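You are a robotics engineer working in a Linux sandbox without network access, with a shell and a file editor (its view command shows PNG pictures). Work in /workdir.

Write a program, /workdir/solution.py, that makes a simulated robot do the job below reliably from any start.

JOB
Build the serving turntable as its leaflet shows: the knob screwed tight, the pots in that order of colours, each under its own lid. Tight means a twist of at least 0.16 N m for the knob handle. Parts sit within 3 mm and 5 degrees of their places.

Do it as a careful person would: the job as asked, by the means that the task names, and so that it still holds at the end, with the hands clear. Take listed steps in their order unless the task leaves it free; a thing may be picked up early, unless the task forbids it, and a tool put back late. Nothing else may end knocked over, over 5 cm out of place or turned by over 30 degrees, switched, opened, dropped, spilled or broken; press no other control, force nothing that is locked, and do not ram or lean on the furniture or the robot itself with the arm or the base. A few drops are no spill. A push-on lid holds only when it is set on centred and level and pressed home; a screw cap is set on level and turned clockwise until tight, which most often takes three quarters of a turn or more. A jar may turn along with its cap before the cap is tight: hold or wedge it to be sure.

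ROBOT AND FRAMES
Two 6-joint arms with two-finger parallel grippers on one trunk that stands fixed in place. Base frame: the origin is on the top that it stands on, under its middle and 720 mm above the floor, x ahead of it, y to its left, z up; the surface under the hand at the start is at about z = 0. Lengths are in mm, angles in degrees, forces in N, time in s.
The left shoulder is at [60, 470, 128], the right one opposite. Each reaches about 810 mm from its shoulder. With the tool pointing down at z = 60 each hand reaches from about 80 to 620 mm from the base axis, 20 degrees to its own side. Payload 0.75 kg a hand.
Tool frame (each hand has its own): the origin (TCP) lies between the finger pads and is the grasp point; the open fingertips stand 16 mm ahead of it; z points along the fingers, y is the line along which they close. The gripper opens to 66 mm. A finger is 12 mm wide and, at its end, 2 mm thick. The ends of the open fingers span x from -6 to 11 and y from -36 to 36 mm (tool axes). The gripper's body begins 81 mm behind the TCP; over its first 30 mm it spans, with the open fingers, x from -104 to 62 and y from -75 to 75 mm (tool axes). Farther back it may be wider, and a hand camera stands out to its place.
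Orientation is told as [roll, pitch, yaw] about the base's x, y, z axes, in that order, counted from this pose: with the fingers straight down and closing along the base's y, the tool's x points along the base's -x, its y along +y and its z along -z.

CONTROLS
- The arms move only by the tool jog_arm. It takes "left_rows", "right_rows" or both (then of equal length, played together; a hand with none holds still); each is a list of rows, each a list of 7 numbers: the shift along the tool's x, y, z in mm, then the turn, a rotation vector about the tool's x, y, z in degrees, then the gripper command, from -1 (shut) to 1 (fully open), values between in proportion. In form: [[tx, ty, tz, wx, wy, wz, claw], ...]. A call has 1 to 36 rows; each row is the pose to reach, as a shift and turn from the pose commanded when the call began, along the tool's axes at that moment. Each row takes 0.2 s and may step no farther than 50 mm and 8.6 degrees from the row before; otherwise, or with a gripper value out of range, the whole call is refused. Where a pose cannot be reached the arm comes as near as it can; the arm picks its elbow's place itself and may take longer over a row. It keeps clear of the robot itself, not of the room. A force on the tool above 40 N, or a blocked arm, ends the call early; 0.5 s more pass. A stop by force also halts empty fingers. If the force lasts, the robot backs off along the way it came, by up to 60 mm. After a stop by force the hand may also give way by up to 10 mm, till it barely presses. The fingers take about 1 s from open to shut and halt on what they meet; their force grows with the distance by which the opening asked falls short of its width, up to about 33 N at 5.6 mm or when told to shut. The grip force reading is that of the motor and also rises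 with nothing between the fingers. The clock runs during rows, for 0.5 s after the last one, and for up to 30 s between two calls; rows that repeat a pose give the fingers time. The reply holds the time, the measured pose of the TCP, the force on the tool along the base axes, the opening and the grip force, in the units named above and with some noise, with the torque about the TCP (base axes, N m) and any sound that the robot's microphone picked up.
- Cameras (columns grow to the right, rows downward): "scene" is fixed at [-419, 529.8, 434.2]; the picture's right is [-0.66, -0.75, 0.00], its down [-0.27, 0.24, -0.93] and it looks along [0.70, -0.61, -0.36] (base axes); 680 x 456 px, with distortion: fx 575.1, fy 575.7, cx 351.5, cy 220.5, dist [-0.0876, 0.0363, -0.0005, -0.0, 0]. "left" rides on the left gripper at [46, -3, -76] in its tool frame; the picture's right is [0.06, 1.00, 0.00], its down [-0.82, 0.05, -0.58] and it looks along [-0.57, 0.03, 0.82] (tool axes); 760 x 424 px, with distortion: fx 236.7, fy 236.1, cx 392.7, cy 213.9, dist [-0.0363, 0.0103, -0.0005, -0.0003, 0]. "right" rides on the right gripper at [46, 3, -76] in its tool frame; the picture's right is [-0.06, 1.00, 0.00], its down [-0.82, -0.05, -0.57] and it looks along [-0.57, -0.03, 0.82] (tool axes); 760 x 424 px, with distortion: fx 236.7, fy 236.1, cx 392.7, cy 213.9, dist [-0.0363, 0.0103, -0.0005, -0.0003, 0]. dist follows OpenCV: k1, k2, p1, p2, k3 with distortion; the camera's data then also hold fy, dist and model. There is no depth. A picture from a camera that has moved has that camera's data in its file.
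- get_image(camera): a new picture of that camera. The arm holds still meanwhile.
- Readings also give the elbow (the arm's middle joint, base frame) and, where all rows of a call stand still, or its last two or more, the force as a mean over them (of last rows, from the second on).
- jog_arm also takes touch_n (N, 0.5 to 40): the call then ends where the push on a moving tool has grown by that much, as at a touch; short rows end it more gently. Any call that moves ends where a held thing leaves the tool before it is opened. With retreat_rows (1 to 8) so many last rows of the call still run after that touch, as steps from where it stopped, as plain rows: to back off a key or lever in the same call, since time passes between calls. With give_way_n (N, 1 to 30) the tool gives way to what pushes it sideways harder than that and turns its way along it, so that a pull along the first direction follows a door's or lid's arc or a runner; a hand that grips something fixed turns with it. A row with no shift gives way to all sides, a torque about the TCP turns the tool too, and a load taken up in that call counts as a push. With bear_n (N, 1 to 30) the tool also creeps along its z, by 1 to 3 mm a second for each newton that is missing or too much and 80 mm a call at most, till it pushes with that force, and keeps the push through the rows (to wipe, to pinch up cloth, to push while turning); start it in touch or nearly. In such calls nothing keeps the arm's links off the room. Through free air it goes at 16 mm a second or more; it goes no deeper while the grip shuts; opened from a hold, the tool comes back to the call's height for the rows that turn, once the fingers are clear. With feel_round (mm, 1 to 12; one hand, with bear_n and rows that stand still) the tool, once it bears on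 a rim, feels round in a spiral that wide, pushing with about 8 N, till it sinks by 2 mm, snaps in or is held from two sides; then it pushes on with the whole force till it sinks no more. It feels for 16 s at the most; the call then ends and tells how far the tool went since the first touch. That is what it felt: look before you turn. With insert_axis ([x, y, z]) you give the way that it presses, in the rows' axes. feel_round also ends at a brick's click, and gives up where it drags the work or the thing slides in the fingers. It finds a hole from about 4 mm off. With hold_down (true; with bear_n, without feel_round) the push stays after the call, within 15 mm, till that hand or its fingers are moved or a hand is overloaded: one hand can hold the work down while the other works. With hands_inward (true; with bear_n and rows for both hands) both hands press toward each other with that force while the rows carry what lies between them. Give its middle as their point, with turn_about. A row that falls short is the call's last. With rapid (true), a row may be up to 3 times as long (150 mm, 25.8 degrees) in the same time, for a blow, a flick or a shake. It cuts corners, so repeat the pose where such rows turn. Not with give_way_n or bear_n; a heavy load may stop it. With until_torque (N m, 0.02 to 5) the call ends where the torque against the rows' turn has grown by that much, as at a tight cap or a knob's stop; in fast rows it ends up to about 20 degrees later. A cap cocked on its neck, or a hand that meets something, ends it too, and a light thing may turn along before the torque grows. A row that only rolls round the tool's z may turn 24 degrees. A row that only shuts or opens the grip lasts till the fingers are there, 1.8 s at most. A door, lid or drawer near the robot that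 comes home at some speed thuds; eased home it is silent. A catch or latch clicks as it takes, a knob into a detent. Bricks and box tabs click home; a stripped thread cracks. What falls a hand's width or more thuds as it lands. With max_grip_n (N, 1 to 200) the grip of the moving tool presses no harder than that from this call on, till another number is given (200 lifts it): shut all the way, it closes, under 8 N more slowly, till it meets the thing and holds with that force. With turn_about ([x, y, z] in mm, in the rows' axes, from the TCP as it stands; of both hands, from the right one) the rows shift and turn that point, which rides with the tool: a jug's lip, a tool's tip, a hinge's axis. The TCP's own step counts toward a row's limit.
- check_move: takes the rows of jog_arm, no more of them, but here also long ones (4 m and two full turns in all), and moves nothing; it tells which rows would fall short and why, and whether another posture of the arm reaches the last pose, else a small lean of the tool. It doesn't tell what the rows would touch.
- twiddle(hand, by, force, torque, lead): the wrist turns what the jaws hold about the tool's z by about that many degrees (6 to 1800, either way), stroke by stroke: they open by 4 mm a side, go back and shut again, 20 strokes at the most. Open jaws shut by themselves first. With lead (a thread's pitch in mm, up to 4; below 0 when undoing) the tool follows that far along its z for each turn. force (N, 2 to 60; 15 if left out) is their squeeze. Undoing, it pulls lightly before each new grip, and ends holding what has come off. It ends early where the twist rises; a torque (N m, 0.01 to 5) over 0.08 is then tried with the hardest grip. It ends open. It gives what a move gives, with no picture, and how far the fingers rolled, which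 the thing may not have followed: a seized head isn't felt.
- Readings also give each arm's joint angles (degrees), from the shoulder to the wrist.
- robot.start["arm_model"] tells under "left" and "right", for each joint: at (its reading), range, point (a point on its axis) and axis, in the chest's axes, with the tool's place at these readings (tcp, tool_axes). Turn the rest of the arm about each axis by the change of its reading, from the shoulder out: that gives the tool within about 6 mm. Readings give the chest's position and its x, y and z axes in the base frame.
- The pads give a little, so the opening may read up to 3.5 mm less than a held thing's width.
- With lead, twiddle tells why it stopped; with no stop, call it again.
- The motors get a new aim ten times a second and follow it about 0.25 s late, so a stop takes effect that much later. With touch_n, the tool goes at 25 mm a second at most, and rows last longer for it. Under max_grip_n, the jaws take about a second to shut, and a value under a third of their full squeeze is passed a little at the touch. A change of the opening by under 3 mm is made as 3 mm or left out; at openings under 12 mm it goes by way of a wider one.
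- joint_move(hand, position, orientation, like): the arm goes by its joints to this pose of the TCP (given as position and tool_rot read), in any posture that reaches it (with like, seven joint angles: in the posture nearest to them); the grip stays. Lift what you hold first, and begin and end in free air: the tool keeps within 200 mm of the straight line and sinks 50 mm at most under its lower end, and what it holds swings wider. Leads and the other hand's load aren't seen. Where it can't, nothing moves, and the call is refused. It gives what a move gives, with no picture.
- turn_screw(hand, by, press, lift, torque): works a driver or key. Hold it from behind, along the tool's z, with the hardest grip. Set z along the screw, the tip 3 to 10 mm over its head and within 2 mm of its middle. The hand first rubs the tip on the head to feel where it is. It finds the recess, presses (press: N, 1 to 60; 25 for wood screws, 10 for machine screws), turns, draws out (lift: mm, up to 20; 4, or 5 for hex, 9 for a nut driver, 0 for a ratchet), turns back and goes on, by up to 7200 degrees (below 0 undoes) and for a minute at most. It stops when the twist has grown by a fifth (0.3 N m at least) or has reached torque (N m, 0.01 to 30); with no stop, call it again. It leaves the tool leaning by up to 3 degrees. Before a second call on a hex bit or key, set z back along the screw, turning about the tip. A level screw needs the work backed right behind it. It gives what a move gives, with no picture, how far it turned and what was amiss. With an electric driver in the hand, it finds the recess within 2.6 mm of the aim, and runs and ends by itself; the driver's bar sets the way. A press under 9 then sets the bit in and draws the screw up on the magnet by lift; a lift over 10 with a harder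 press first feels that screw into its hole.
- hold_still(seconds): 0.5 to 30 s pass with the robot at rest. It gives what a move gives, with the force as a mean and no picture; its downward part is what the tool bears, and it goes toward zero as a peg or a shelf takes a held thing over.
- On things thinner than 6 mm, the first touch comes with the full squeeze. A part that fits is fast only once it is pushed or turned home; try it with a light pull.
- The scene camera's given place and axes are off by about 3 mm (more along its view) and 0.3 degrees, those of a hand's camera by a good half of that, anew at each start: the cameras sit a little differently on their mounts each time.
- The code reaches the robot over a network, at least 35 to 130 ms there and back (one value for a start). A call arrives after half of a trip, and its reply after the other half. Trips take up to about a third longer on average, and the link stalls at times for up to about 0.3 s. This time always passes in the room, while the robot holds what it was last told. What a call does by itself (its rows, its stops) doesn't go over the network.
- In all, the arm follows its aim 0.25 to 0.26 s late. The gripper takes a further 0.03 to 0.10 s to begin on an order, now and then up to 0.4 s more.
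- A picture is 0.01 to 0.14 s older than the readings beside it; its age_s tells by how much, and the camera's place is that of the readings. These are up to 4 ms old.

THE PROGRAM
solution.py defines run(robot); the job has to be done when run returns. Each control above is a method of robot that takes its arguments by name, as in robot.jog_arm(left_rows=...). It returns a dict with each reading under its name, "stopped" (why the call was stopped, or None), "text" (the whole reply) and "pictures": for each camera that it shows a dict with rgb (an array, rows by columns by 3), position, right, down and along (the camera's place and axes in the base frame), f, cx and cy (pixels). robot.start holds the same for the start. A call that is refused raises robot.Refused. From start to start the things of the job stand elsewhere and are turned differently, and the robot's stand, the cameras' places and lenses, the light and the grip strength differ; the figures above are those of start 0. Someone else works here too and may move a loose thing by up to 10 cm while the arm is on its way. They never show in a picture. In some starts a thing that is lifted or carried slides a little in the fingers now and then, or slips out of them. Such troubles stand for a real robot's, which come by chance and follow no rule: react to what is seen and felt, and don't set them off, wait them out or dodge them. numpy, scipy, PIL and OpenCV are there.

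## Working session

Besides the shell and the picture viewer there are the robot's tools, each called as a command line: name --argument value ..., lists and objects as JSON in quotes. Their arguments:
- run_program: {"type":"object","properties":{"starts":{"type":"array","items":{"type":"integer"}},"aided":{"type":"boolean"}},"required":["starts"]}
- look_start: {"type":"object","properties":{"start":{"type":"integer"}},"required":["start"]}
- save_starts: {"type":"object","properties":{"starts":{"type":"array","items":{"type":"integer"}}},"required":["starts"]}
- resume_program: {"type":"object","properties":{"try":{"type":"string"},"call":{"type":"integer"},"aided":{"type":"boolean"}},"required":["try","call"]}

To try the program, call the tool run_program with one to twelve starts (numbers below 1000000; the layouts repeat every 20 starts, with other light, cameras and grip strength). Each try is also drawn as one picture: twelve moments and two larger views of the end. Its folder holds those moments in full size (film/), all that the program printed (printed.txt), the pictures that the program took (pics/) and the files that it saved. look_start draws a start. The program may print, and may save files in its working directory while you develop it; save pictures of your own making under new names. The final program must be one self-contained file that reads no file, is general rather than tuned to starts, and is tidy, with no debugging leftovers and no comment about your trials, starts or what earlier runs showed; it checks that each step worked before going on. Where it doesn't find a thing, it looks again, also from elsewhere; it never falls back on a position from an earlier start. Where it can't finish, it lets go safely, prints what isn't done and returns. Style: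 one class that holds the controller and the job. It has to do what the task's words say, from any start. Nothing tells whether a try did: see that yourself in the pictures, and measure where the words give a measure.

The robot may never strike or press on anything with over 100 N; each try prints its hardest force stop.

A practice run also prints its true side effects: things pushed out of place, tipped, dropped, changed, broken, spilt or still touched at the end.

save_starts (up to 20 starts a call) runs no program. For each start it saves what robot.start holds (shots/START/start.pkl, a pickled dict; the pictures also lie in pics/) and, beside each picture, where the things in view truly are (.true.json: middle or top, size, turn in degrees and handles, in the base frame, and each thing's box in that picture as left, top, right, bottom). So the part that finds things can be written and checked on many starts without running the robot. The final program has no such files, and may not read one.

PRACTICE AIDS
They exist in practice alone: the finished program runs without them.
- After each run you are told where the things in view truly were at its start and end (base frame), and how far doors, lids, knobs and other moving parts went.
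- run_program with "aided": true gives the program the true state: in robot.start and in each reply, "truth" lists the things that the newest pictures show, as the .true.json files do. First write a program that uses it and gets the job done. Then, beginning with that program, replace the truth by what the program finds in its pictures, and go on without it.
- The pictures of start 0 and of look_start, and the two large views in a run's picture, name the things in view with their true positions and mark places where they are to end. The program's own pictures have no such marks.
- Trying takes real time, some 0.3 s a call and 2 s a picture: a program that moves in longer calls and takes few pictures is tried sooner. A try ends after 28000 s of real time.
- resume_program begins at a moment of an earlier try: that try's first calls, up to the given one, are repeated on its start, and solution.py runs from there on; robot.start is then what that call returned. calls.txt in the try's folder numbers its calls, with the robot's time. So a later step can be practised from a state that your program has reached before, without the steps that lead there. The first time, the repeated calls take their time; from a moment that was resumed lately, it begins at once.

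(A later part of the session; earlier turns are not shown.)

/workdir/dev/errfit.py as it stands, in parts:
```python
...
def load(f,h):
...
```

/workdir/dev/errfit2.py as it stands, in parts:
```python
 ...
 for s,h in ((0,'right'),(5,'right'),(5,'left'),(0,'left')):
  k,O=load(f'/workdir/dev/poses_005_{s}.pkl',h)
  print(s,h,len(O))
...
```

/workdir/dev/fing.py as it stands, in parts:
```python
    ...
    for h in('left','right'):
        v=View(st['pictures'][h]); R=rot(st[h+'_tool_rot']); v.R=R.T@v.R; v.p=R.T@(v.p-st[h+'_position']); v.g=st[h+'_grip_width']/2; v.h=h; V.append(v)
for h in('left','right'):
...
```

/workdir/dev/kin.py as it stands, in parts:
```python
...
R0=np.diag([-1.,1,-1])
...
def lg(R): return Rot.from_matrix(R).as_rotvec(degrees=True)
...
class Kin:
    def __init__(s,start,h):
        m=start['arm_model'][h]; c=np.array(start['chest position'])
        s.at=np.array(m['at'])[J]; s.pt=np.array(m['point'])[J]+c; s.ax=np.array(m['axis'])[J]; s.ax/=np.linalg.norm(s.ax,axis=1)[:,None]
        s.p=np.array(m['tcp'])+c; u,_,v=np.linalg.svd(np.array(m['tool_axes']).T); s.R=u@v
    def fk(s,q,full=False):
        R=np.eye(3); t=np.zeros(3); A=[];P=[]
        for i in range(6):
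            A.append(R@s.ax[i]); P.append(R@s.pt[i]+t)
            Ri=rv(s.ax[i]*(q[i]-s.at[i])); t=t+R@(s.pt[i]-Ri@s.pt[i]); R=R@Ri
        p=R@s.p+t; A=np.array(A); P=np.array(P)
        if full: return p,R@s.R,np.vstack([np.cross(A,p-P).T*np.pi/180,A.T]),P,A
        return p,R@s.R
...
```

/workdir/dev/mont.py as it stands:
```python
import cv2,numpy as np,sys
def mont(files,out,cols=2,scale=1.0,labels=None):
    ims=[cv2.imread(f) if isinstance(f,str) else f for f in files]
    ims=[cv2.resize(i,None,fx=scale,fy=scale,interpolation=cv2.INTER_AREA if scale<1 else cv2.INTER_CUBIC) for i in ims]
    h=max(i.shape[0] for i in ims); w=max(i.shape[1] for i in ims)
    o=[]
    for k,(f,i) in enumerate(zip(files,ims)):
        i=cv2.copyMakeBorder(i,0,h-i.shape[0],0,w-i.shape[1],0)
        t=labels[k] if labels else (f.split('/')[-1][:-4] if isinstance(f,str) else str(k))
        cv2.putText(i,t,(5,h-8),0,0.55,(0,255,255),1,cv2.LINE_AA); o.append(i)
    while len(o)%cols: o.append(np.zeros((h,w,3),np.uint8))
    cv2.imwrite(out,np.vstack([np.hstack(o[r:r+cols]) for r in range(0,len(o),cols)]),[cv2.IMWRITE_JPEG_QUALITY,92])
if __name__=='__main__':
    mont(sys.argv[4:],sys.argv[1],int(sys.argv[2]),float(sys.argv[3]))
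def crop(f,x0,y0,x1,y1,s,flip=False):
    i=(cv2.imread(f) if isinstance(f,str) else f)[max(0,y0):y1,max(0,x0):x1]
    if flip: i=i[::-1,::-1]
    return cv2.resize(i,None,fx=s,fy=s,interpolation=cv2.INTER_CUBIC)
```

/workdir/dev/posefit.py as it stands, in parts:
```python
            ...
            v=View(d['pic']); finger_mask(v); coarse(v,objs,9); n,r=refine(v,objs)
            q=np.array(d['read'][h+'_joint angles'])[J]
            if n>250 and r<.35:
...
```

View /workdir/view/a.jpg

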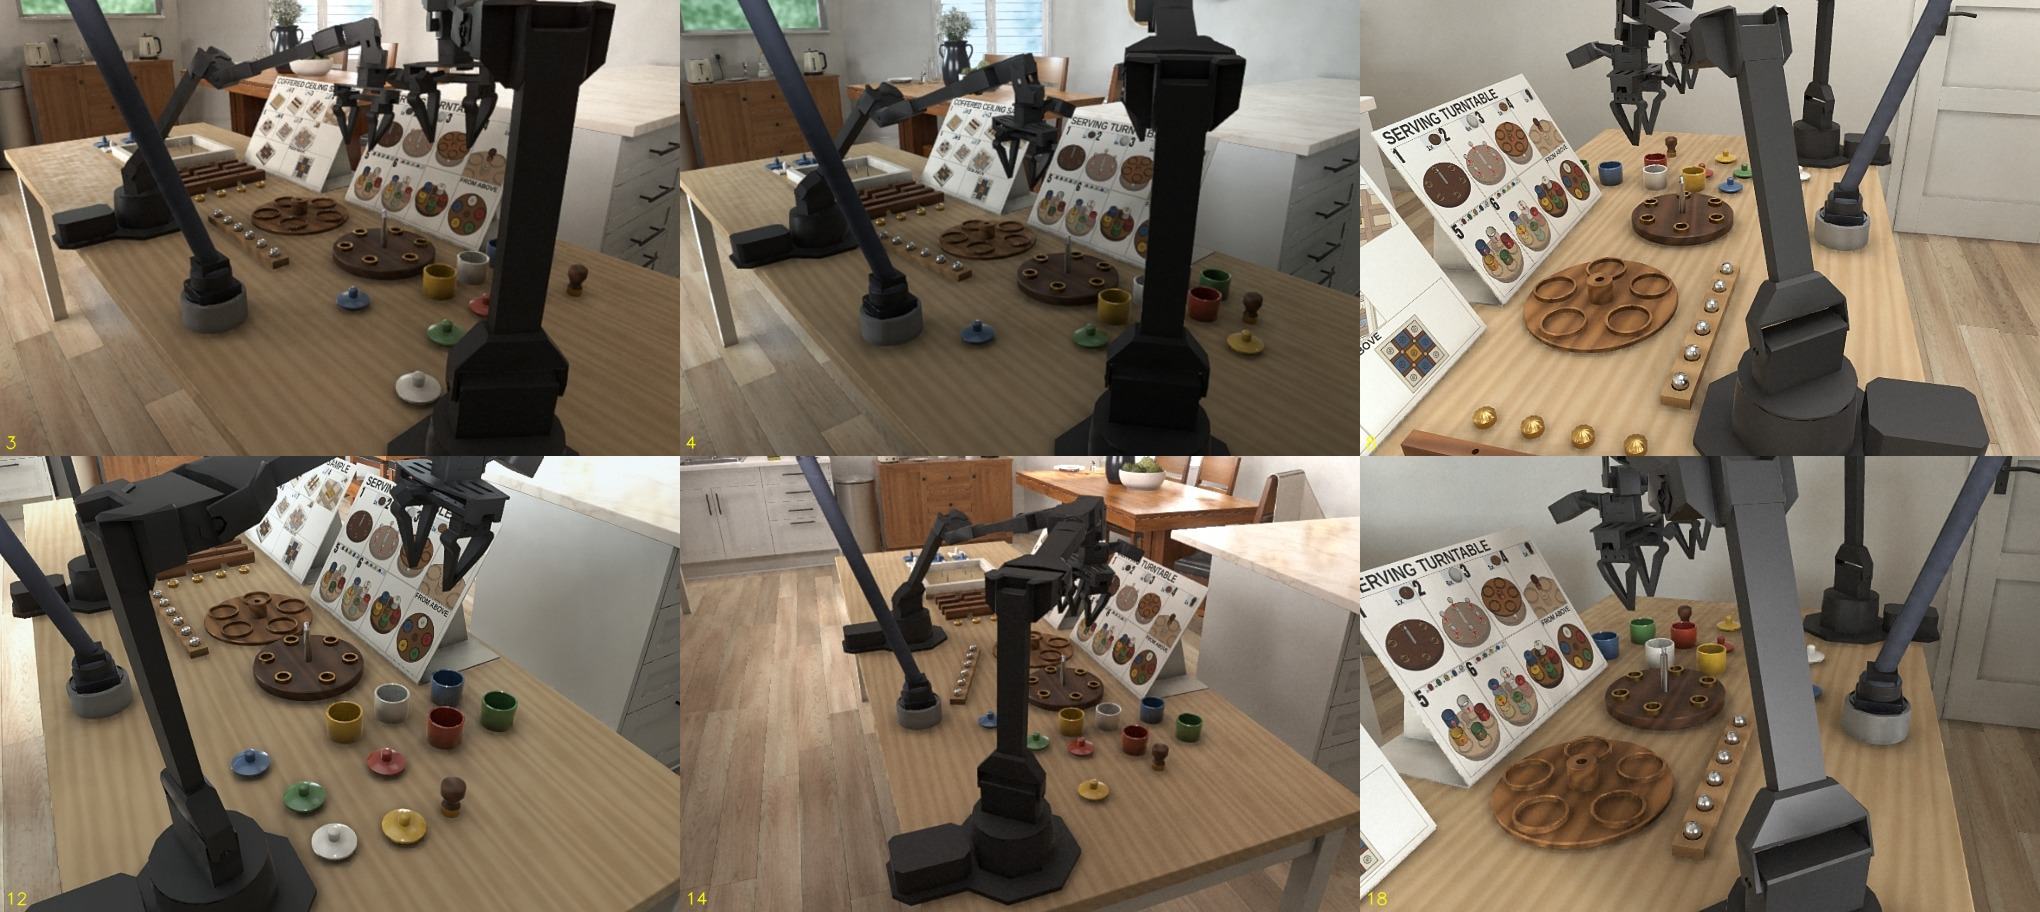

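```bash
cd /workdir && python3 - <<'E'
import pickle,numpy as np
np.set_printoptions(precision=2,suppress=True,linewidth=200,sign=' ',floatmode='fixed')
log=pickle.load(open('runs/006_start1/log.pkl','rb'))
sg=np.array([1,1,-1,1,1,1])
for a,b in list(zip(log,log[1:]))[:49]:
    h='right'
    print(b['tag'].ljust(4),'dq',(b['q'][h]-a['q'][h])*sg,'lag',(b['qc'][h]-b['q'][h])*sg,'F',b['F'][h][:3].round(0),b['F'][h][5])
E
```

```text
rev  dq [ 2.99  3.06  2.27  2.60  2.73  3.17] lag [ 0.13  0.56  0.37  0.50 -0.01 -0.17] F [-3.00 -6.00 -3.00] 0.0
tiny dq [ 0.15  0.04  0.05  0.14 -0.02  0.02] lag [ 0.04  0.57  0.36  0.41  0.06 -0.14] F [-1.00 -4.00  1.00] 0.05
tiny dq [ 0.00  0.00 -0.00  0.00  0.00  0.00] lag [ 0.09  0.62  0.41  0.46  0.11 -0.09] F [-1.00 -4.00 -0.00] 0.02
tiny dq [-0.01  0.10  0.07  0.22  0.00 -0.05] lag [ 0.14  0.57  0.39  0.28  0.16  0.01] F [-3.00 -5.00 -1.00] -0.02
tiny dq [ 0.06  0.21  0.32 -0.08  0.05  0.08] lag [ 0.13  0.42  0.13  0.42  0.15 -0.02] F [-3.00 -5.00 -2.00] 0.0
tiny dq [-0.01  0.01  0.01 -0.00  0.00 -0.01] lag [ 0.19  0.46  0.16  0.47  0.20  0.04] F [-3.00 -5.00 -1.00] 0.02
tiny dq [ 0.08  0.00 -0.04  0.00 -0.04  0.08] lag [ 0.16  0.50  0.25  0.51  0.29  0.01] F [-2.00 -5.00 -2.00] -0.04
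tiny dq [ 0.09 -0.02 -0.01  0.00  0.01  0.09] lag [ 0.12  0.57  0.31  0.56  0.33 -0.03] F [-3.00 -5.00 -1.00] 0.0
tiny dq [ 0.14  0.01  0.02  0.01 -0.00  0.14] lag [ 0.03  0.61  0.34  0.60  0.39 -0.12] F [-3.00 -5.00 -2.00] 0.02
tiny dq [-0.04  0.29  0.40  0.40  0.60 -0.01] lag [ 0.12  0.37 -0.01  0.25 -0.17 -0.06] F [-4.00 -5.00 -1.00] -0.02
tiny dq [ 0.01  0.02  0.02  0.00  0.01  0.01] lag [ 0.16  0.40  0.01  0.30 -0.12 -0.02] F [-4.00 -6.00 -2.00] -0.01
tiny dq [ 0.11  0.09 -0.05 -0.05 -0.06  0.11] lag [ 0.10  0.37  0.12  0.40 -0.01 -0.08] F [-3.00 -6.00 -2.00] 0.0
tiny dq [ 0.03 -0.00  0.02  0.06 -0.07  0.03] lag [ 0.12  0.42  0.15  0.39  0.11 -0.05] F [-4.00 -6.00 -2.00] 0.0
tiny dq [ 0.05  0.10  0.05  0.03  0.09  0.04] lag [ 0.12  0.37  0.15  0.41  0.06 -0.04] F [-2.00 -4.00 -1.00] 0.0
tiny dq [ 0.07 -0.02 -0.03  0.00 -0.01  0.07] lag [ 0.10  0.44  0.23  0.46  0.13 -0.06] F [-4.00 -5.00 -2.00] -0.02
mid  dq [ 0.19  0.30  0.11  0.55  0.27  0.08] lag [ 0.21  0.44  0.41  0.20  0.16  0.16] F [-3.00 -5.00 -2.00] 0.01
mid  dq [ 0.32  0.07  0.07  0.16 -0.05  0.29] lag [ 0.19  0.67  0.64  0.34  0.50  0.17] F [-3.00 -5.00 -2.00] 0.0
mid  dq [ 0.22  0.42  0.54  0.36  0.68  0.17] lag [ 0.27  0.55  0.40  0.28  0.13  0.30] F [-3.00 -6.00 -2.00] 0.0
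mid  dq [ 0.59  0.54  0.53  0.46  0.43  0.61] lag [ 0.27  0.61  0.47  0.42  0.30  0.29] F [-3.00 -6.00 -3.00] 0.02
mid  dq [ 0.69  0.75  0.80  0.55  0.74  0.69] lag [ 0.19  0.46  0.27  0.48  0.16  0.20] F [-3.00 -6.00 -1.00] 0.01
mid  dq [ 0.63  0.59  0.49  0.61  0.50  0.61] lag [ 0.16  0.46  0.38  0.47  0.26  0.19] F [-3.00 -6.00 -2.00] -0.01
slow dq [ 0.65  0.45  0.62  0.59  0.62  0.67] lag [ 0.10  0.62  0.35  0.48  0.24  0.11] F [-4.00 -7.00 -2.00] -0.01
slow dq [ 0.55  0.73  0.90  0.65  1.10  0.56] lag [ 0.15  0.48  0.06  0.43 -0.26  0.16] F [-3.00 -6.00 -2.00] 0.0
slow dq [ 0.58  0.66  0.53  0.60  0.51  0.56] lag [ 0.17  0.42  0.13  0.43 -0.17  0.19] F [-3.00 -6.00 -2.00] 0.0
rev  dq [-2.44 -1.29 -2.75 -2.65 -3.16 -2.54] lag [-0.39 -1.29 -0.12  0.08 -0.01 -0.27] F [ 4.00  6.00  0.00] 0.01
tiny dq [-0.10 -0.07 -0.18 -0.01 -0.10 -0.11] lag [-0.34 -1.27  0.02  0.04  0.04 -0.21] F [ 2.00  7.00  0.00] -0.02
tiny dq [-0.08 -0.11 -0.18  0.00 -0.07  0.01] lag [-0.30 -1.21  0.15 -0.02  0.07 -0.27] F [ 4.00  8.00  1.00] 0.0
tiny dq [-0.14 -0.01  0.01 -0.03  0.04 -0.23] lag [-0.21 -1.25  0.09 -0.04 -0.02 -0.09] F [ 3.00  6.00  0.00] -0.01
tiny dq [-0.02 -0.01 -0.02  0.01 -0.01  0.07] lag [-0.24 -1.29  0.06 -0.10 -0.06 -0.21] F [ 2.00  5.00 -1.00] -0.04
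tiny dq [-0.04  0.02  0.00 -0.24 -0.02 -0.10] lag [-0.25 -1.36  0.00  0.09 -0.09 -0.16] F [ 3.00  5.00 -0.00] 0.02
tiny dq [ 0.00  0.00 -0.00  0.00  0.00  0.00] lag [-0.30 -1.41 -0.05  0.04 -0.14 -0.21] F [ 3.00  5.00 -1.00] -0.02
tiny dq [-0.04 -0.04 -0.05 -0.08 -0.07  0.07] lag [-0.31 -1.42 -0.05  0.07 -0.12 -0.33] F [ 1.00  1.00 -2.00] -0.04
tiny dq [-0.09  0.03  0.07 -0.01  0.04 -0.09] lag [-0.26 -1.50 -0.17  0.03 -0.21 -0.29] F [ 0.00  2.00 -3.00] -0.05
tiny dq [-0.10 -0.00 -0.01 -0.01  0.01 -0.09] lag [-0.22 -1.55 -0.21 -0.01 -0.27 -0.25] F [ 1.00  2.00 -2.00] 0.0
tiny dq [-0.16 -0.00 -0.04 -0.02 -0.03 -0.16] lag [-0.10 -1.60 -0.22 -0.04 -0.29 -0.14] F [ 0.00  1.00 -1.00] -0.02
tiny dq [ 0.00  0.00 -0.00 -0.24 -0.02 -0.06] lag [-0.16 -1.65 -0.26  0.15 -0.32 -0.13] F [ 0.00  1.00 -3.00] -0.03
tiny dq [-0.00 -0.00  0.01 -0.00  0.02  0.00] lag [-0.21 -1.69 -0.33  0.10 -0.39 -0.18] F [ 2.00  3.00 -2.00] 0.02
tiny dq [-0.05  0.01  0.00  0.01 -0.02  0.05] lag [-0.21 -1.76 -0.38  0.04 -0.42 -0.28] F [ 1.00  1.00 -2.00] -0.03
tiny dq [-0.11 -0.08  0.06  0.03  0.07 -0.20] lag [-0.15 -1.73 -0.49 -0.04 -0.55 -0.13] F [ 2.00  4.00 -1.00] -0.06
mid  dq [-0.18 -0.32 -0.02 -0.37 -0.26 -0.08] lag [-0.27 -1.70 -0.77  0.03 -0.58 -0.36] F [ 3.00  6.00  0.00] 0.0
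mid  dq [-0.31 -0.57 -0.51 -0.39 -0.48 -0.32] lag [-0.26 -1.43 -0.56  0.12 -0.40 -0.34] F [ 4.00  7.00  1.00] -0.03
mid  dq [-0.20 -0.36 -0.55 -0.28 -0.33 -0.25] lag [-0.37 -1.37 -0.31  0.10 -0.37 -0.38] F [ 4.00  7.00  1.00] -0.02
mid  dq [-0.74 -0.54 -0.51 -0.43 -0.65 -0.65] lag [-0.22 -1.43 -0.40 -0.07 -0.33 -0.34] F [ 3.00  7.00  0.00] -0.01
mid  dq [-0.60 -0.72 -0.76 -0.47 -0.64 -0.60] lag [-0.23 -1.31 -0.25 -0.20 -0.29 -0.34] F [ 3.00  6.00  0.00] 0.01
mid  dq [-0.57 -0.39 -0.15 -0.74 -0.17 -0.90] lag [-0.26 -1.51 -0.70 -0.06 -0.72 -0.04] F [ 4.00  6.00  1.00] -0.01
slow dq [-0.76 -0.61 -0.73 -0.33 -0.91 -0.78] lag [-0.10 -1.50 -0.56 -0.33 -0.41  0.15] F [ 3.00  5.00  1.00] -0.01
slow dq [-0.54 -0.62 -0.79 -0.68 -0.63 -0.49] lag [-0.17 -1.48 -0.37 -0.24 -0.38  0.04] F [ 4.00  6.00  1.00] 0.0
slow dq [-0.42 -0.74 -0.62 -1.00 -0.59 -0.39] lag [-0.35 -1.34 -0.35  0.16 -0.39 -0.18] F [ 3.00  5.00 -0.00] -0.02
go   dq [-21.17 -31.38 -39.44   0.14  -9.07 -21.19] lag [-0.05 -0.75 -0.57  0.01 -0.18  0.14] F [ 3.00  4.00  1.00] 0.01
```

```bash
cd /workdir && python3 - <<'E'
import sys; sys.path.insert(0,'dev')
from mont import *
d='runs/004_start0/pics/'
import glob
ims=[crop(d+'021_left.png',70,90,330,180,4),crop(d+'021_left.png',340,90,600,180,4),crop(d+'024_left.png',250,0,510,200,4),crop(d+'042_right.png',290,60,550,260,4),crop(d+'044_right.png',250,20,510,220,4),crop(d+'040_right.png',250,20,510,220,4)]
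top=np.hstack(ims[:2]); 
cv2.imwrite('view/a.jpg',cv2.resize(np.vstack([top,np.hstack(ims[2:4]),np.hstack(ims[4:6])]),None,fx=.75,fy=.75,interpolation=cv2.INTER_AREA))
E
```

```text
(no output)
```

View /workdir/view/a.jpg

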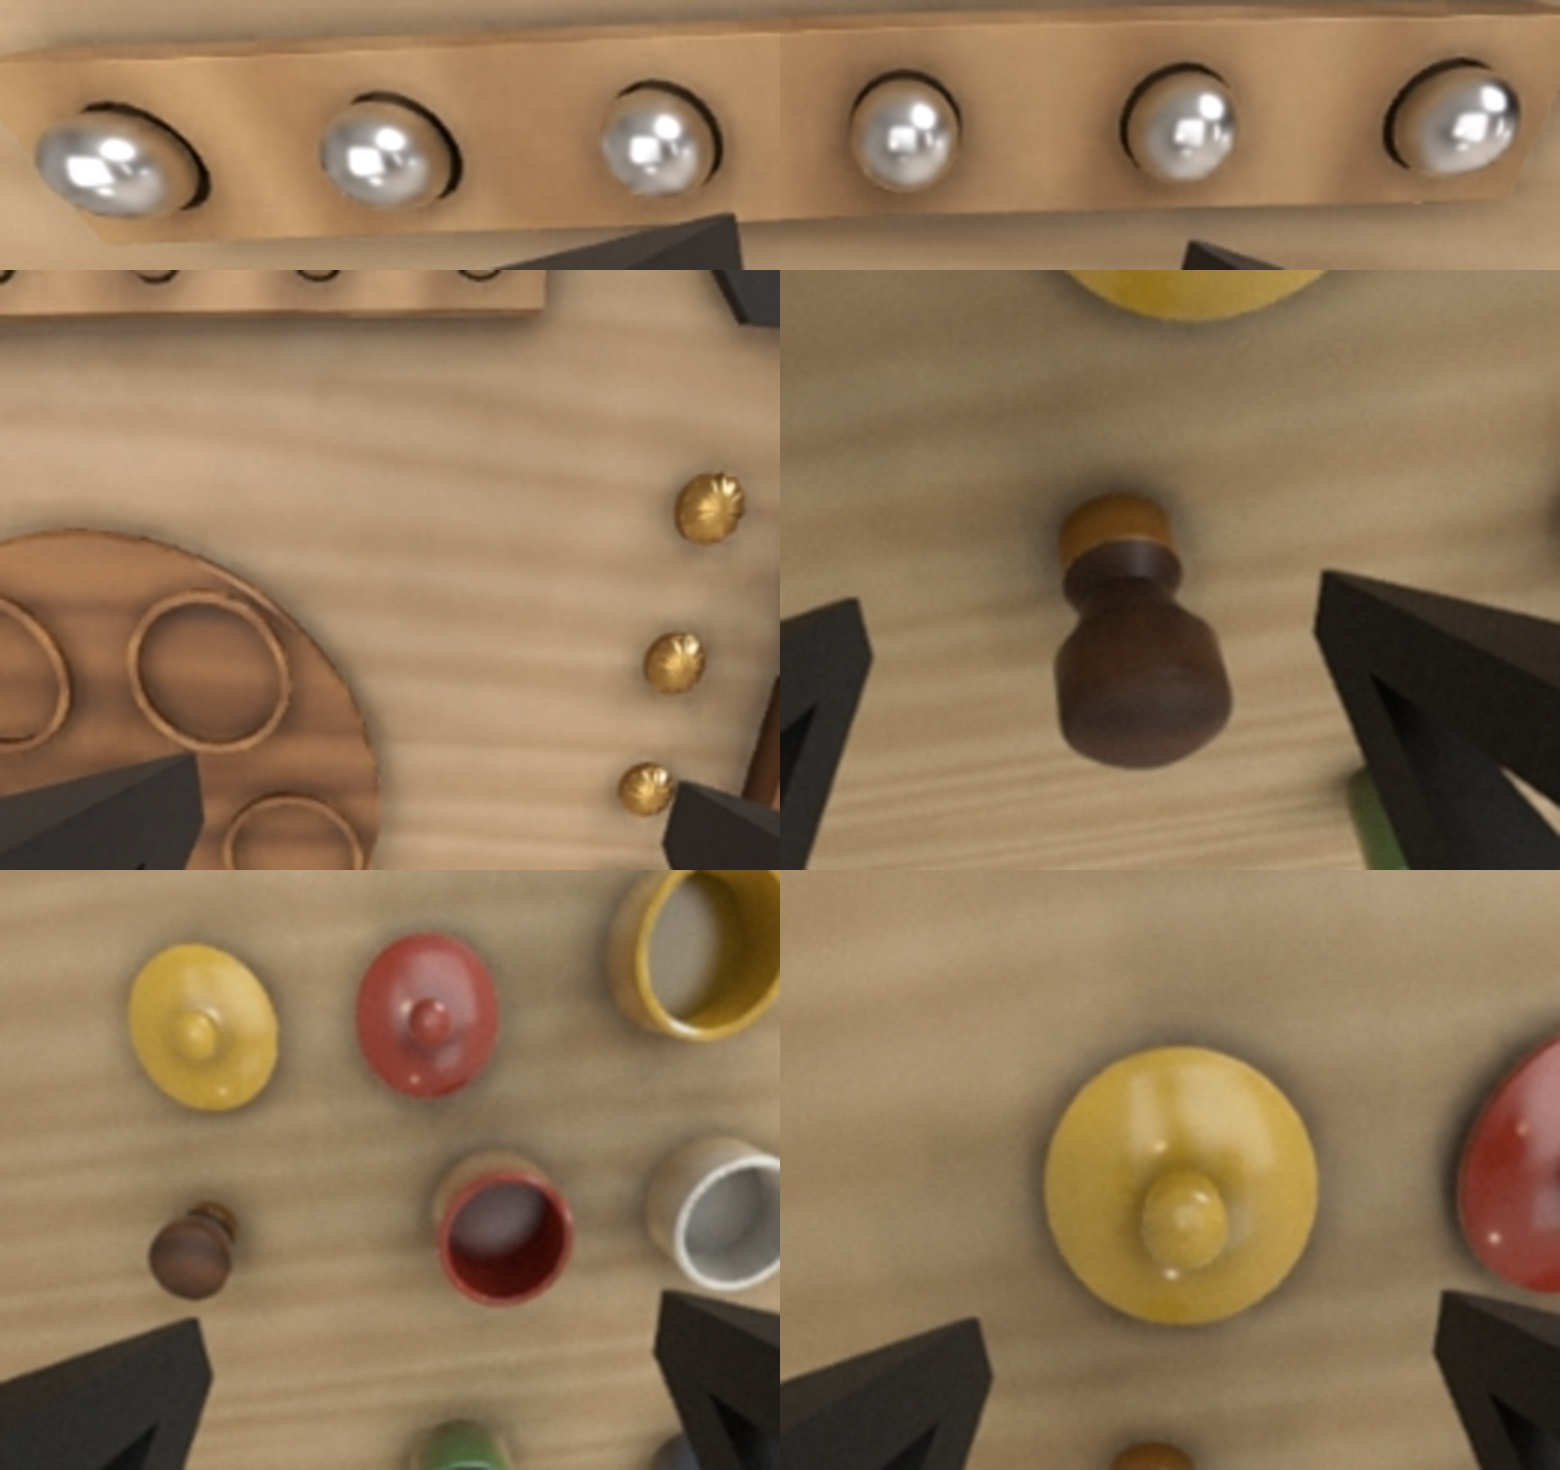

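```bash
cd /workdir && python3 - <<'E'
import sys; sys.path.insert(0,'dev')
from kin import *
import pickle,numpy as np
np.set_printoptions(precision=2,suppress=True,linewidth=200,sign=' ',floatmode='fixed')
log=pickle.load(open('runs/006_start1/log.pkl','rb'))
st=pickle.load(open('shots/1/start.pkl','rb'))
for h in('right','left'):
  k=Kin(st,h)
  for a,b in list(zip(log,log[1:]))[1:24]:
    p0,R0_=k.fk(a['q'][h]);p1,R1=k.fk(b['q'][h]); c0,C0=k.fk(a['qc'][h]);c1,C1=k.fk(b['qc'][h])
    print(b['tag'].ljust(4),'dp',p1-p0,'dr',lg(R1@R0_.T),'| cmd',c1,Rot.from_matrix(C1@R0.T).as_euler('xyz',degrees=True))
  print()
E
sed -n 1,12p runs/006_start1/calls.txt | cut -c1-400
```

```text
tiny dp [-1.10  1.10 -0.00] dr [ 0.10  0.10  0.09] | cmd [ 276.45 -128.10  144.46] [-0.89  4.18 -0.61]
tiny dp [ 0.00  0.00  0.00] dr [ 0.00  0.00  0.00] | cmd [ 276.05 -127.75  144.37] [-0.91  4.25 -0.62]
tiny dp [-0.40  0.70 -0.30] dr [ 0.10  0.20 -0.01] | cmd [ 275.65 -127.41  144.28] [-0.93  4.32 -0.63]
tiny dp [ 0.60  1.20  0.10] dr [-0.00 -0.10 -0.00] | cmd [ 275.25 -127.06  144.19] [-0.95  4.38 -0.64]
tiny dp [ 0.10 -0.00  0.00] dr [-0.00 -0.00 -0.00] | cmd [ 274.84 -126.72  144.10] [-0.97  4.45 -0.65]
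tiny dp [-0.50  0.30 -0.20] dr [ 0.00  0.00 -0.00] | cmd [ 274.44 -126.37  144.01] [-0.98  4.52 -0.66]
tiny dp [-0.60  0.30  0.10] dr [-0.00 -0.00  0.00] | cmd [ 274.03 -126.03  143.93] [-1.00  4.59 -0.67]
tiny dp [-0.80  0.60 -0.00] dr [ 0.00  0.00 -0.00] | cmd [ 273.63 -125.69  143.84] [-1.02  4.66 -0.68]
tiny dp [-1.00  0.50  0.10] dr [-0.19  0.60 -0.09] | cmd [ 273.22 -125.35  143.75] [-1.04  4.72 -0.69]
tiny dp [ 0.00  0.10 -0.00] dr [-0.00 -0.00 -0.00] | cmd [ 272.82 -125.01  143.66] [-1.06  4.79 -0.69]
tiny dp [-0.50  0.30 -0.90] dr [-0.10  0.00  0.01] | cmd [ 272.41 -124.66  143.58] [-1.08  4.86 -0.70]
tiny dp [-0.20  0.50  0.10] dr [ 0.10 -0.00 -0.01] | cmd [ 272.00 -124.32  143.49] [-1.10  4.93 -0.71]
tiny dp [-0.40  0.20 -0.40] dr [-0.10  0.10  0.01] | cmd [ 271.60 -123.98  143.40] [-1.12  4.99 -0.72]
tiny dp [-0.50  0.20  0.00] dr [ 0.00  0.00 -0.00] | cmd [ 271.19 -123.64  143.31] [-1.14  5.06 -0.73]
mid  dp [-2.90  1.50 -1.40] dr [-0.09  0.70  0.01] | cmd [ 268.73 -121.62  142.79] [-1.26  5.47 -0.79]
mid  dp [-2.10  1.90 -0.10] dr [ 0.10  0.10 -0.01] | cmd [ 266.26 -119.61  142.27] [-1.39  5.87 -0.84]
mid  dp [-2.30  1.70 -0.10] dr [-0.29  0.60  0.03] | cmd [ 263.77 -117.61  141.76] [-1.52  6.27 -0.89]
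mid  dp [-4.40  3.90 -1.00] dr [-0.19  0.60 -0.08] | cmd [ 258.73 -113.68  140.74] [-1.80  7.08 -1.00]
mid  dp [-5.20  4.50 -1.10] dr [-0.38  0.81 -0.05] | cmd [ 253.64 -109.82  139.73] [-2.09  7.87 -1.11]
mid  dp [-5.40  3.80 -1.50] dr [-0.28  0.81 -0.06] | cmd [ 248.48 -106.04  138.74] [-2.41  8.67 -1.21]
slow dp [-5.50  3.90  0.20] dr [-0.18  0.70 -0.07] | cmd [ 243.25 -102.33  137.76] [-2.74  9.45 -1.32]
slow dp [-5.30  3.30 -0.30] dr [-0.57  1.01 -0.00] | cmd [237.97 -98.70 136.79] [-3.08 10.23 -1.42]
slow dp [-5.20  3.50 -1.80] dr [-0.37  0.81 -0.03] | cmd [232.63 -95.15 135.84] [-3.45 11.01 -1.53]

tiny dp [-0.70 -0.50  0.40] dr [ 0.00  0.00 -0.00] | cmd [ 276.43  128.09  144.46] [ 0.89  4.18  0.61]
tiny dp [-1.00 -0.70  0.00] dr [-0.00 -0.00  0.00] | cmd [ 276.03  127.75  144.37] [ 0.91  4.25  0.62]
tiny dp [ 0.00  0.00  0.00] dr [ 0.00  0.00  0.00] | cmd [ 275.63  127.40  144.28] [ 0.93  4.32  0.63]
tiny dp [-1.00 -0.30  0.10] dr [-0.00  0.30 -0.00] | cmd [ 275.23  127.06  144.19] [ 0.95  4.38  0.64]
tiny dp [-0.10 -0.10 -0.00] dr [-0.00  0.00 -0.00] | cmd [ 274.82  126.71  144.11] [ 0.97  4.45  0.65]
tiny dp [-0.10  0.00 -0.00] dr [-0.00  0.00 -0.00] | cmd [ 274.42  126.37  144.02] [ 0.99  4.52  0.66]
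tiny dp [-2.10 -1.20 -0.10] dr [-0.00  0.00 -0.10] | cmd [ 274.01  126.03  143.93] [ 1.00  4.59  0.67]
tiny dp [-1.20 -0.10 -1.00] dr [ 0.29  0.60  0.28] | cmd [ 273.61  125.68  143.84] [ 1.02  4.66  0.67]
tiny dp [-0.10 -0.00 -0.10] dr [ 0.10  0.00 -0.01] | cmd [ 273.20  125.34  143.76] [ 1.04  4.72  0.68]
tiny dp [ 0.00  0.00  0.10] dr [-0.00  0.00 -0.00] | cmd [ 272.80  125.00  143.67] [ 1.06  4.79  0.69]
tiny dp [-0.30 -1.10  0.30] dr [-0.10 -0.10 -0.09] | cmd [ 272.39  124.66  143.58] [ 1.08  4.86  0.70]
tiny dp [-0.10 -1.60 -0.20] dr [-0.00  0.30 -0.00] | cmd [ 271.98  124.32  143.49] [ 1.10  4.93  0.71]
tiny dp [ 0.00  0.00  0.00] dr [ 0.00  0.00  0.00] | cmd [ 271.57  123.98  143.41] [ 1.12  4.99  0.72]
tiny dp [-0.10  0.00  0.00] dr [-0.00 -0.00 -0.00] | cmd [ 271.17  123.64  143.32] [ 1.14  5.06  0.73]
mid  dp [-2.70 -1.80 -0.50] dr [-0.00  0.30  0.40] | cmd [ 268.71  121.61  142.80] [ 1.26  5.47  0.78]
mid  dp [-3.20 -1.30 -1.80] dr [ 0.39  0.61 -0.04] | cmd [ 266.23  119.60  142.28] [ 1.39  5.87  0.84]
mid  dp [-2.00 -2.10 -0.20] dr [-0.01  0.40  0.00] | cmd [ 263.74  117.61  141.76] [ 1.52  6.27  0.89]
mid  dp [-4.30 -4.20 -0.20] dr [ 0.39  0.51 -0.14] | cmd [ 258.70  113.68  140.75] [ 1.80  7.08  1.00]
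mid  dp [-5.90 -4.00 -1.40] dr [ 0.39  0.61 -0.05] | cmd [ 253.60  109.82  139.74] [ 2.09  7.87  1.10]
mid  dp [-4.30 -2.70 -0.30] dr [ 0.08  1.20  0.49] | cmd [ 248.44  106.03  138.75] [ 2.41  8.67  1.21]
slow dp [-4.90 -3.90 -2.30] dr [ 0.48  0.71 -0.07] | cmd [ 243.21  102.32  137.77] [ 2.74  9.45  1.31]
slow dp [-5.20 -4.70  0.00] dr [ 0.38  0.81 -0.06] | cmd [ 237.92   98.69  136.80] [  3.09  10.23   1.42]
slow dp [-5.20 -2.80 -0.90] dr [ 0.38  0.81 -0.07] | cmd [ 232.58   95.14  135.85] [  3.45  11.01   1.52]

1 3.4 s jog_arm
2 4.6 s jog_arm
3 5.5 s jog_arm
4 6.3 s jog_arm
5 7.1 s jog_arm
6 7.9 s jog_arm
7 8.7 s jog_arm
8 9.5 s jog_arm
9 10.3 s jog_arm
10 11.1 s jog_arm
11 11.9 s jog_arm
12 12.8 s jog_arm
```

```bash
mkdir -p /workdir/dev/parts && cd /workdir/dev && cat > parts/a_geometry.py <<'E'
"""Builds the serving turntable that the leaflet shows.

Both arms are first calibrated against the turntable's base with their hand cameras. Every part is
then found by its colour and outline, measured again right before it is taken and while it is held,
set in place, and checked there. Lengths are in mm, angles in degrees, poses are 4 x 4 matrices.
"""
from types import SimpleNamespace as Record

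import cv2
import numpy as np
from scipy.spatial.transform import Rotation

# ---------------------------------------------------------------- poses

FINGERS_DOWN = np.diag([-1.0, 1.0, -1.0, 1.0])


def motion(six):
    """The poses that shifts and rotation vectors (..., 6) lead to."""
    six = np.asarray(six, float)
    flat = six.reshape(-1, 6)
    poses = np.tile(np.eye(4), (len(flat), 1, 1))
    poses[:, :3, :3] = Rotation.from_rotvec(flat[:, 3:], degrees=True).as_matrix()
    poses[:, :3, 3] = flat[:, :3]
    return poses.reshape(six.shape[:-1] + (4, 4))


def between(start, end):
    """The shifts and rotation vectors from poses to poses, along the first ones' axes."""
    poses = np.linalg.inv(start) @ end
    turns = Rotation.from_matrix(poses[..., :3, :3].reshape(-1, 3, 3)).as_rotvec(degrees=True)
    return np.concatenate([poses[..., :3, 3], turns.reshape(poses.shape[:-2] + (3,))], -1)


def shift(x=0.0, y=0.0, z=0.0):
    return motion([x, y, z, 0, 0, 0])


def turn(x=0.0, y=0.0, z=0.0):
    return motion([0, 0, 0, x, y, z])


def frame(axes, origin):
    left, _, right = np.linalg.svd(np.transpose(axes))
    pose = shift(*origin)
    pose[:3, :3] = left @ right
    return pose


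def apply(pose, points):
    return np.asarray(points, float) @ np.swapaxes(pose[..., :3, :3], -1, -2) + pose[..., None, :3, 3]


def spot(pose, point=(0, 0, 0)):
    return pose[..., :3, :3] @ np.asarray(point, float) + pose[..., :3, 3]


def attitude(heading, lean=0.0):
    """A hand that faces a heading, its fingers leaning that way from straight down."""
    return turn(z=heading) @ turn(y=-lean) @ FINGERS_DOWN


def bearing(vector):
    return np.degrees(np.arctan2(vector[1], vector[0]))


def polar(radius, angle):
    return np.array([radius * np.cos(np.radians(angle)), radius * np.sin(np.radians(angle))])


def wrap(angle, period=360.0):
    return (angle + period / 2) % period - period / 2


def slant(pose):
    return np.degrees(np.arccos(min(1.0, abs(pose[2, 2]))))


def apart(first, second):
    return np.hypot(*(first[:2, 3] - second[:2, 3]))


E
cat > parts/b_arms.py <<'E'
# ---------------------------------------------------------------- arms

JOINTS = [0, 1, 3, 4, 5, 6]
FRICTION = np.array([0.18, 0.9, 0.45, 0.2, 0.28, 0.15])  # how far each moving joint trails its aim
WRIST = (0, 0, -200)
TIP = 16.0
REACH = 596.0
OPEN = 66.0
# Spread of an arm's errors: joint zeros, place and tilt of its foot, sag, place and tilt of its camera.
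ERROR_SPREAD = np.array([1, .7, 1, 2.5, 2.5, 3, 6, 6, 5, .25, .25, .3, .3, .5, .5, .5, .2, .2])


def read_pose(reply, name):
    pose = shift(*reply[name + '_position'])
    pose[:3, :3] = Rotation.from_euler('xyz', reply[name + '_tool_rot'], degrees=True).as_matrix()
    return pose @ FINGERS_DOWN


def camera_pose(picture):
    return frame([picture['right'], picture['down'], picture['along']], picture['position'])


def make_arm(start, name):
    model = start['arm_model'][name]
    chest = frame(start['chest axes'], start['chest position'])
    points = apply(chest, model['point'])[JOINTS]
    twists = np.zeros((6, 4, 4))
    for twist, axis, point in zip(twists, np.array(model['axis'])[JOINTS] @ chest[:3, :3].T, points):
        twist[:3, :3] = np.cross(np.eye(3), axis / np.linalg.norm(axis))
        twist[:3, 3] = -twist[:3, :3] @ point
    zero = np.array(model['at'])[JOINTS]
    mount = np.linalg.inv(read_pose(start, name)) @ camera_pose(start['pictures'][name])
    return Record(name=name, twists=twists, zero=zero, shoulder=points[1], joints=zero,
                  home=chest @ frame(model['tool_axes'], model['tcp']), given_mount=mount, mount=mount,
                  errors=np.zeros(len(ERROR_SPREAD)), lag=np.stack([-FRICTION, FRICTION]),
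                  sense=np.ones(6, int), opening=OPEN, width=OPEN, held=None, grip=None, table=None)


def reported(arm, joints):
    """The tool poses that the robot reports at these joint angles."""
    angles = np.radians(joints - arm.zero)[..., None, None]
    links = np.eye(4) + np.sin(angles) * arm.twists + (1 - np.cos(angles)) * (arm.twists @ arm.twists)
    pose = arm.home
    for index in range(5, -1, -1):
        pose = links[..., index, :, :] @ pose
    return pose


def actual(arm, joints, errors=None):
    """The poses that the tool truly has at these joint readings."""
    errors = arm.errors if errors is None else errors
    bent = joints + errors[:6]
    forearm = np.cos(np.radians(joints[..., 1] + joints[..., 2] - 90))
    bent[..., 1] += errors[11] * (np.sin(np.radians(joints[..., 1])) + forearm)
    bent[..., 2] += errors[12] * forearm
    foot = shift(*arm.shoulder) @ motion([*errors[6:11], 0]) @ shift(*-arm.shoulder)
    return foot @ reported(arm, bent)


def true_mount(arm, errors=None):
    errors = arm.errors if errors is None else errors
    return shift(z=TIP) @ motion([*errors[13:18], 0]) @ shift(z=-TIP) @ arm.mount


def solve(model, arm, goal, joints):
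    """The joint angles near the given ones at which the model has the tool at the goal."""
    for _ in range(20):
        poses = model(arm, joints + np.vstack([np.zeros(6), 0.01 * np.eye(6)]))
        slopes = between(poses[0], poses[1:]).T / 0.01
        change = np.linalg.solve(slopes.T @ slopes + 1e-5 * np.eye(6), slopes.T @ between(poses[0], goal))
        size = np.abs(change).max()
        joints = joints + change * min(1.0, 10 / (size + 1e-9))
        if size < 0.003:
            break
    return joints


def stretch(arm, poses):
    """The distance from shoulder to wrist that the robot reckons with for these true tool poses."""
    span = np.linalg.norm(spot(poses, WRIST) - arm.shoulder - arm.errors[6:9], axis=-1)
    return span + np.radians(arm.errors[2]) * np.sqrt(np.maximum(606.0 ** 2 - span ** 2, 0)) / 2


def line(start, end, pace):
    """Poses on the straight way between two poses, at most a pace apart and easing in and out."""
    way = between(start, end)
    length = max(np.linalg.norm(way[:3]), 5 * np.linalg.norm(way[3:])) / pace
    count = int(np.ceil(length)) + (1 if length > 1 else 0) or 1
    steps = np.ones(count)
    steps[[0, -1]] = 0.5
    return list(start @ motion(np.cumsum(steps)[:, None] / steps.sum() * way))


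E
cat > exp1.py <<'E'
import pickle
exec(open('/workdir/dev/parts/a_geometry.py').read()); exec(open('/workdir/dev/parts/b_arms.py').read())
class Job:
    def __init__(s,robot):
        s.robot=robot; s.arms=[make_arm(robot.start,n) for n in('left','right')]; s.read(robot.start); s.log=[]; s.pics=[]
    def read(s,r):
        for a in s.arms:
            a.joints=solve(reported,a,read_pose(r,a.name),np.array(r[a.name+'_joint angles'])[JOINTS]); a.width=r[a.name+'_grip_width']
        s.reply=r
    def sync(s,a):
        r=s.reply; T=read_pose(r,a.name)
        r=s.robot.joint_move(hand=a.name,position=r[a.name+'_position'],orientation=r[a.name+'_tool_rot'],like=r[a.name+'_joint angles'])
        print('sync',r['stopped'],r['text'][-200:].replace('\n',' | '))
        a.command=T; a.aim=a.joints.copy(); s.read(r)
    def drive(s,a,path,hold=1,learn=.5,tag=''):
        start=a.joints.copy(); last=a.joints; C=[]
        for q in path:
            d=q-last; mv=np.abs(d)>.03; a.sense=np.where(mv,d>0,a.sense); last=np.where(mv,q,last)
            C.append(q+a.lag[a.sense,range(6)])
        C+=[C[-1]]*hold; P=reported(a,np.array(C)); a.aim=C[-1]
        for i in range(0,len(P),36):
            rows=np.c_[between(a.command,P[i:i+36]),np.full(len(P[i:i+36]),a.opening/33-1)]
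            r=s.robot.jog_arm(**{a.name+'_rows':rows.tolist()}); a.command=P[i:i+36][-1]; s.read(r)
            if r['stopped'] or 'reach' in r['text']: print('STOP',r['stopped'],r['text'][-300:])
        miss=path[-1]-a.joints; mv=np.abs(path[-1]-start)>.03
        a.lag[a.sense,range(6)]+=learn*np.clip(miss,-.6,.6)*mv
        s.log.append(dict(tag=tag,h=a.name,q0=start,qt=path[-1],q=a.joints.copy(),qc=C[-1],sense=a.sense.copy(),lag=a.lag.copy(),e=spot(actual(a,path[-1]))-spot(actual(a,a.joints))))
    def move(s,a,*goals,pace=30,**k):
        T=actual(a,a.joints); q=a.joints; path=[]
        for g in goals:
            for p in line(T,g,pace): q=solve(actual,a,p,q); path.append(q)
            T=g
        s.drive(a,path,**k)
    def snap(s,a,tag=''):
        r=s.robot.get_image(camera=a.name); s.pics.append(dict(h=a.name,pic=r['pictures'][a.name],q=a.joints.copy(),width=a.width,tag=tag,truth=r.get('truth')))
    def settle(s,a,T,n=6):
        for i in range(n):
            now=actual(a,a.joints); g=T.copy()
            if np.linalg.norm(between(now,T)[3:])<.6: g[:3,:3]=now[:3,:3]
            if abs(now[2,3]-T[2,3])<1.5: g[2,3]=now[2,3]
            if apart(now,T)<.35: break
            s.move(a,g,tag='s%d'%i,learn=.3)
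def at(x,y,z,h=0,l=0,sp=0): return shift(x,y,z)@attitude(h,l)@turn(z=sp)
def survey(robot,settle=False):
    j=Job(robot); L,R=j.arms
    for a in j.arms: j.sync(a)
    j.move(R,at(300,-380,280,0),tag='go')
    for p in [(270,40,230,-20),(280,70,180,-60,15),(280,60,170,-60,15,45),(280,60,170,-60,15,-45),(250,90,130,-60,30),(300,250,200,-40),(330,260,110,-40),(110,200,220,0),(150,150,90,-70),(150,280,90,-70)]:
        j.move(L,at(*p),tag='go'); j.snap(L)
    if settle: trial(j,L,[(330,20,130,-60,0),(330,0,130,-60,15),(150,200,100,-70,0)])
    j.move(L,at(250,400,220,-20),tag='go')
    for p in [(270,-90,230,20),(300,-100,180,60,15),(300,-90,170,60,15,45),(300,-90,170,60,15,-45),(270,-120,130,60,30),(360,-80,180,10,10),(420,-280,260,0),(280,-280,290,0),(150,-240,290,0),(200,-300,120,40),(400,-230,120,30),(470,-290,120,20,10)]:
        j.move(R,at(*p),tag='go'); j.snap(R)
    if settle: trial(j,R,[(300,-80,130,60,0),(280,-60,130,60,20),(340,-60,130,50,0)])
    pickle.dump(dict(start=robot.start,log=j.log,pics=j.pics),open('log.pkl','wb'))
def trial(j,a,P):
    for k in range(4):
        for p in P:
            T=at(*p); j.move(a,shift(z=25)@T,tag='go'); j.move(a,T,pace=8,tag='down'); j.settle(a,T)
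            q=a.joints.copy()
            if k%2: j.move(a,shift(z=-7)@actual(a,q),pace=3,tag='line',learn=0)
            else: j.drive(a,[q+[0,.25*(i+1),0,0,0,0] for i in range(3)],tag='j2',learn=0)
E
cat > ../solution.py <<'E'
import sys; sys.path.insert(0,'/workdir/dev')
import exp1
def run(robot): exp1.survey(robot,True)
E
python3 - <<'E'
import sys; sys.path.insert(0,'/workdir/dev')
from exp1 import *
st=pickle.load(open('/workdir/shots/0/start.pkl','rb'))
import time
for n in('left','right'):
    a=make_arm(st,n); print(between(reported(a,a.joints),read_pose(st,n)).round(2), a.mount.round(3)[:3,3], stretch(a,reported(a,a.joints)))
    t=time.time(); q=solve(actual,a,at(300,100 if n=='left' else -100,100),a.joints); print(q.round(1),time.time()-t)
M=[]
for s in range(20):
    st=pickle.load(open(f'/workdir/shots/{s}/start.pkl','rb')); M.append([make_arm(st,n).mount[:3,3] for n in('left','right')])
print(np.mean(M,0),np.std(M,0)); print({k:v for k,v in st['pictures']['left'].items() if k!='rgb'})
E
```

```text
[ 0.1   0.1   0.2  -0.02  0.    0.03] [ 47.122  -2.327 -75.513] 599.3095610002256
[57.  19.3 88.5  0.  72.2 57. ] 0.0021240711212158203
[-0.    0.1   0.1  -0.   -0.02  0.03] [ 46.068   2.967 -76.323] 495.49045169084087
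[57.  19.3 88.5  0.  72.2 57. ] 0.0014653205871582031
[[ 47.15075729  -2.03240233 -75.37796987]
 [ 46.10498585   3.1676149  -76.33897532]] [[0.20787618 0.21311506 0.18829439]
 [0.14041294 0.15625407 0.18764809]]
{'position': array([292.9,  98.8, 292.5]), 'right': array([-0.0589,  0.9982,  0.0102]), 'down': array([0.8211, 0.0427, 0.5692]), 'along': array([ 0.5677,  0.0419, -0.8221]), 'f': 236.7, 'cx': 392.7, 'cy': 213.9, 'fy': 236.1, 'dist': array([-0.0363,  0.0103, -0.0005, -0.0003,  0.    ]), 'model': 'radial', 'age_s': 0.041}
```

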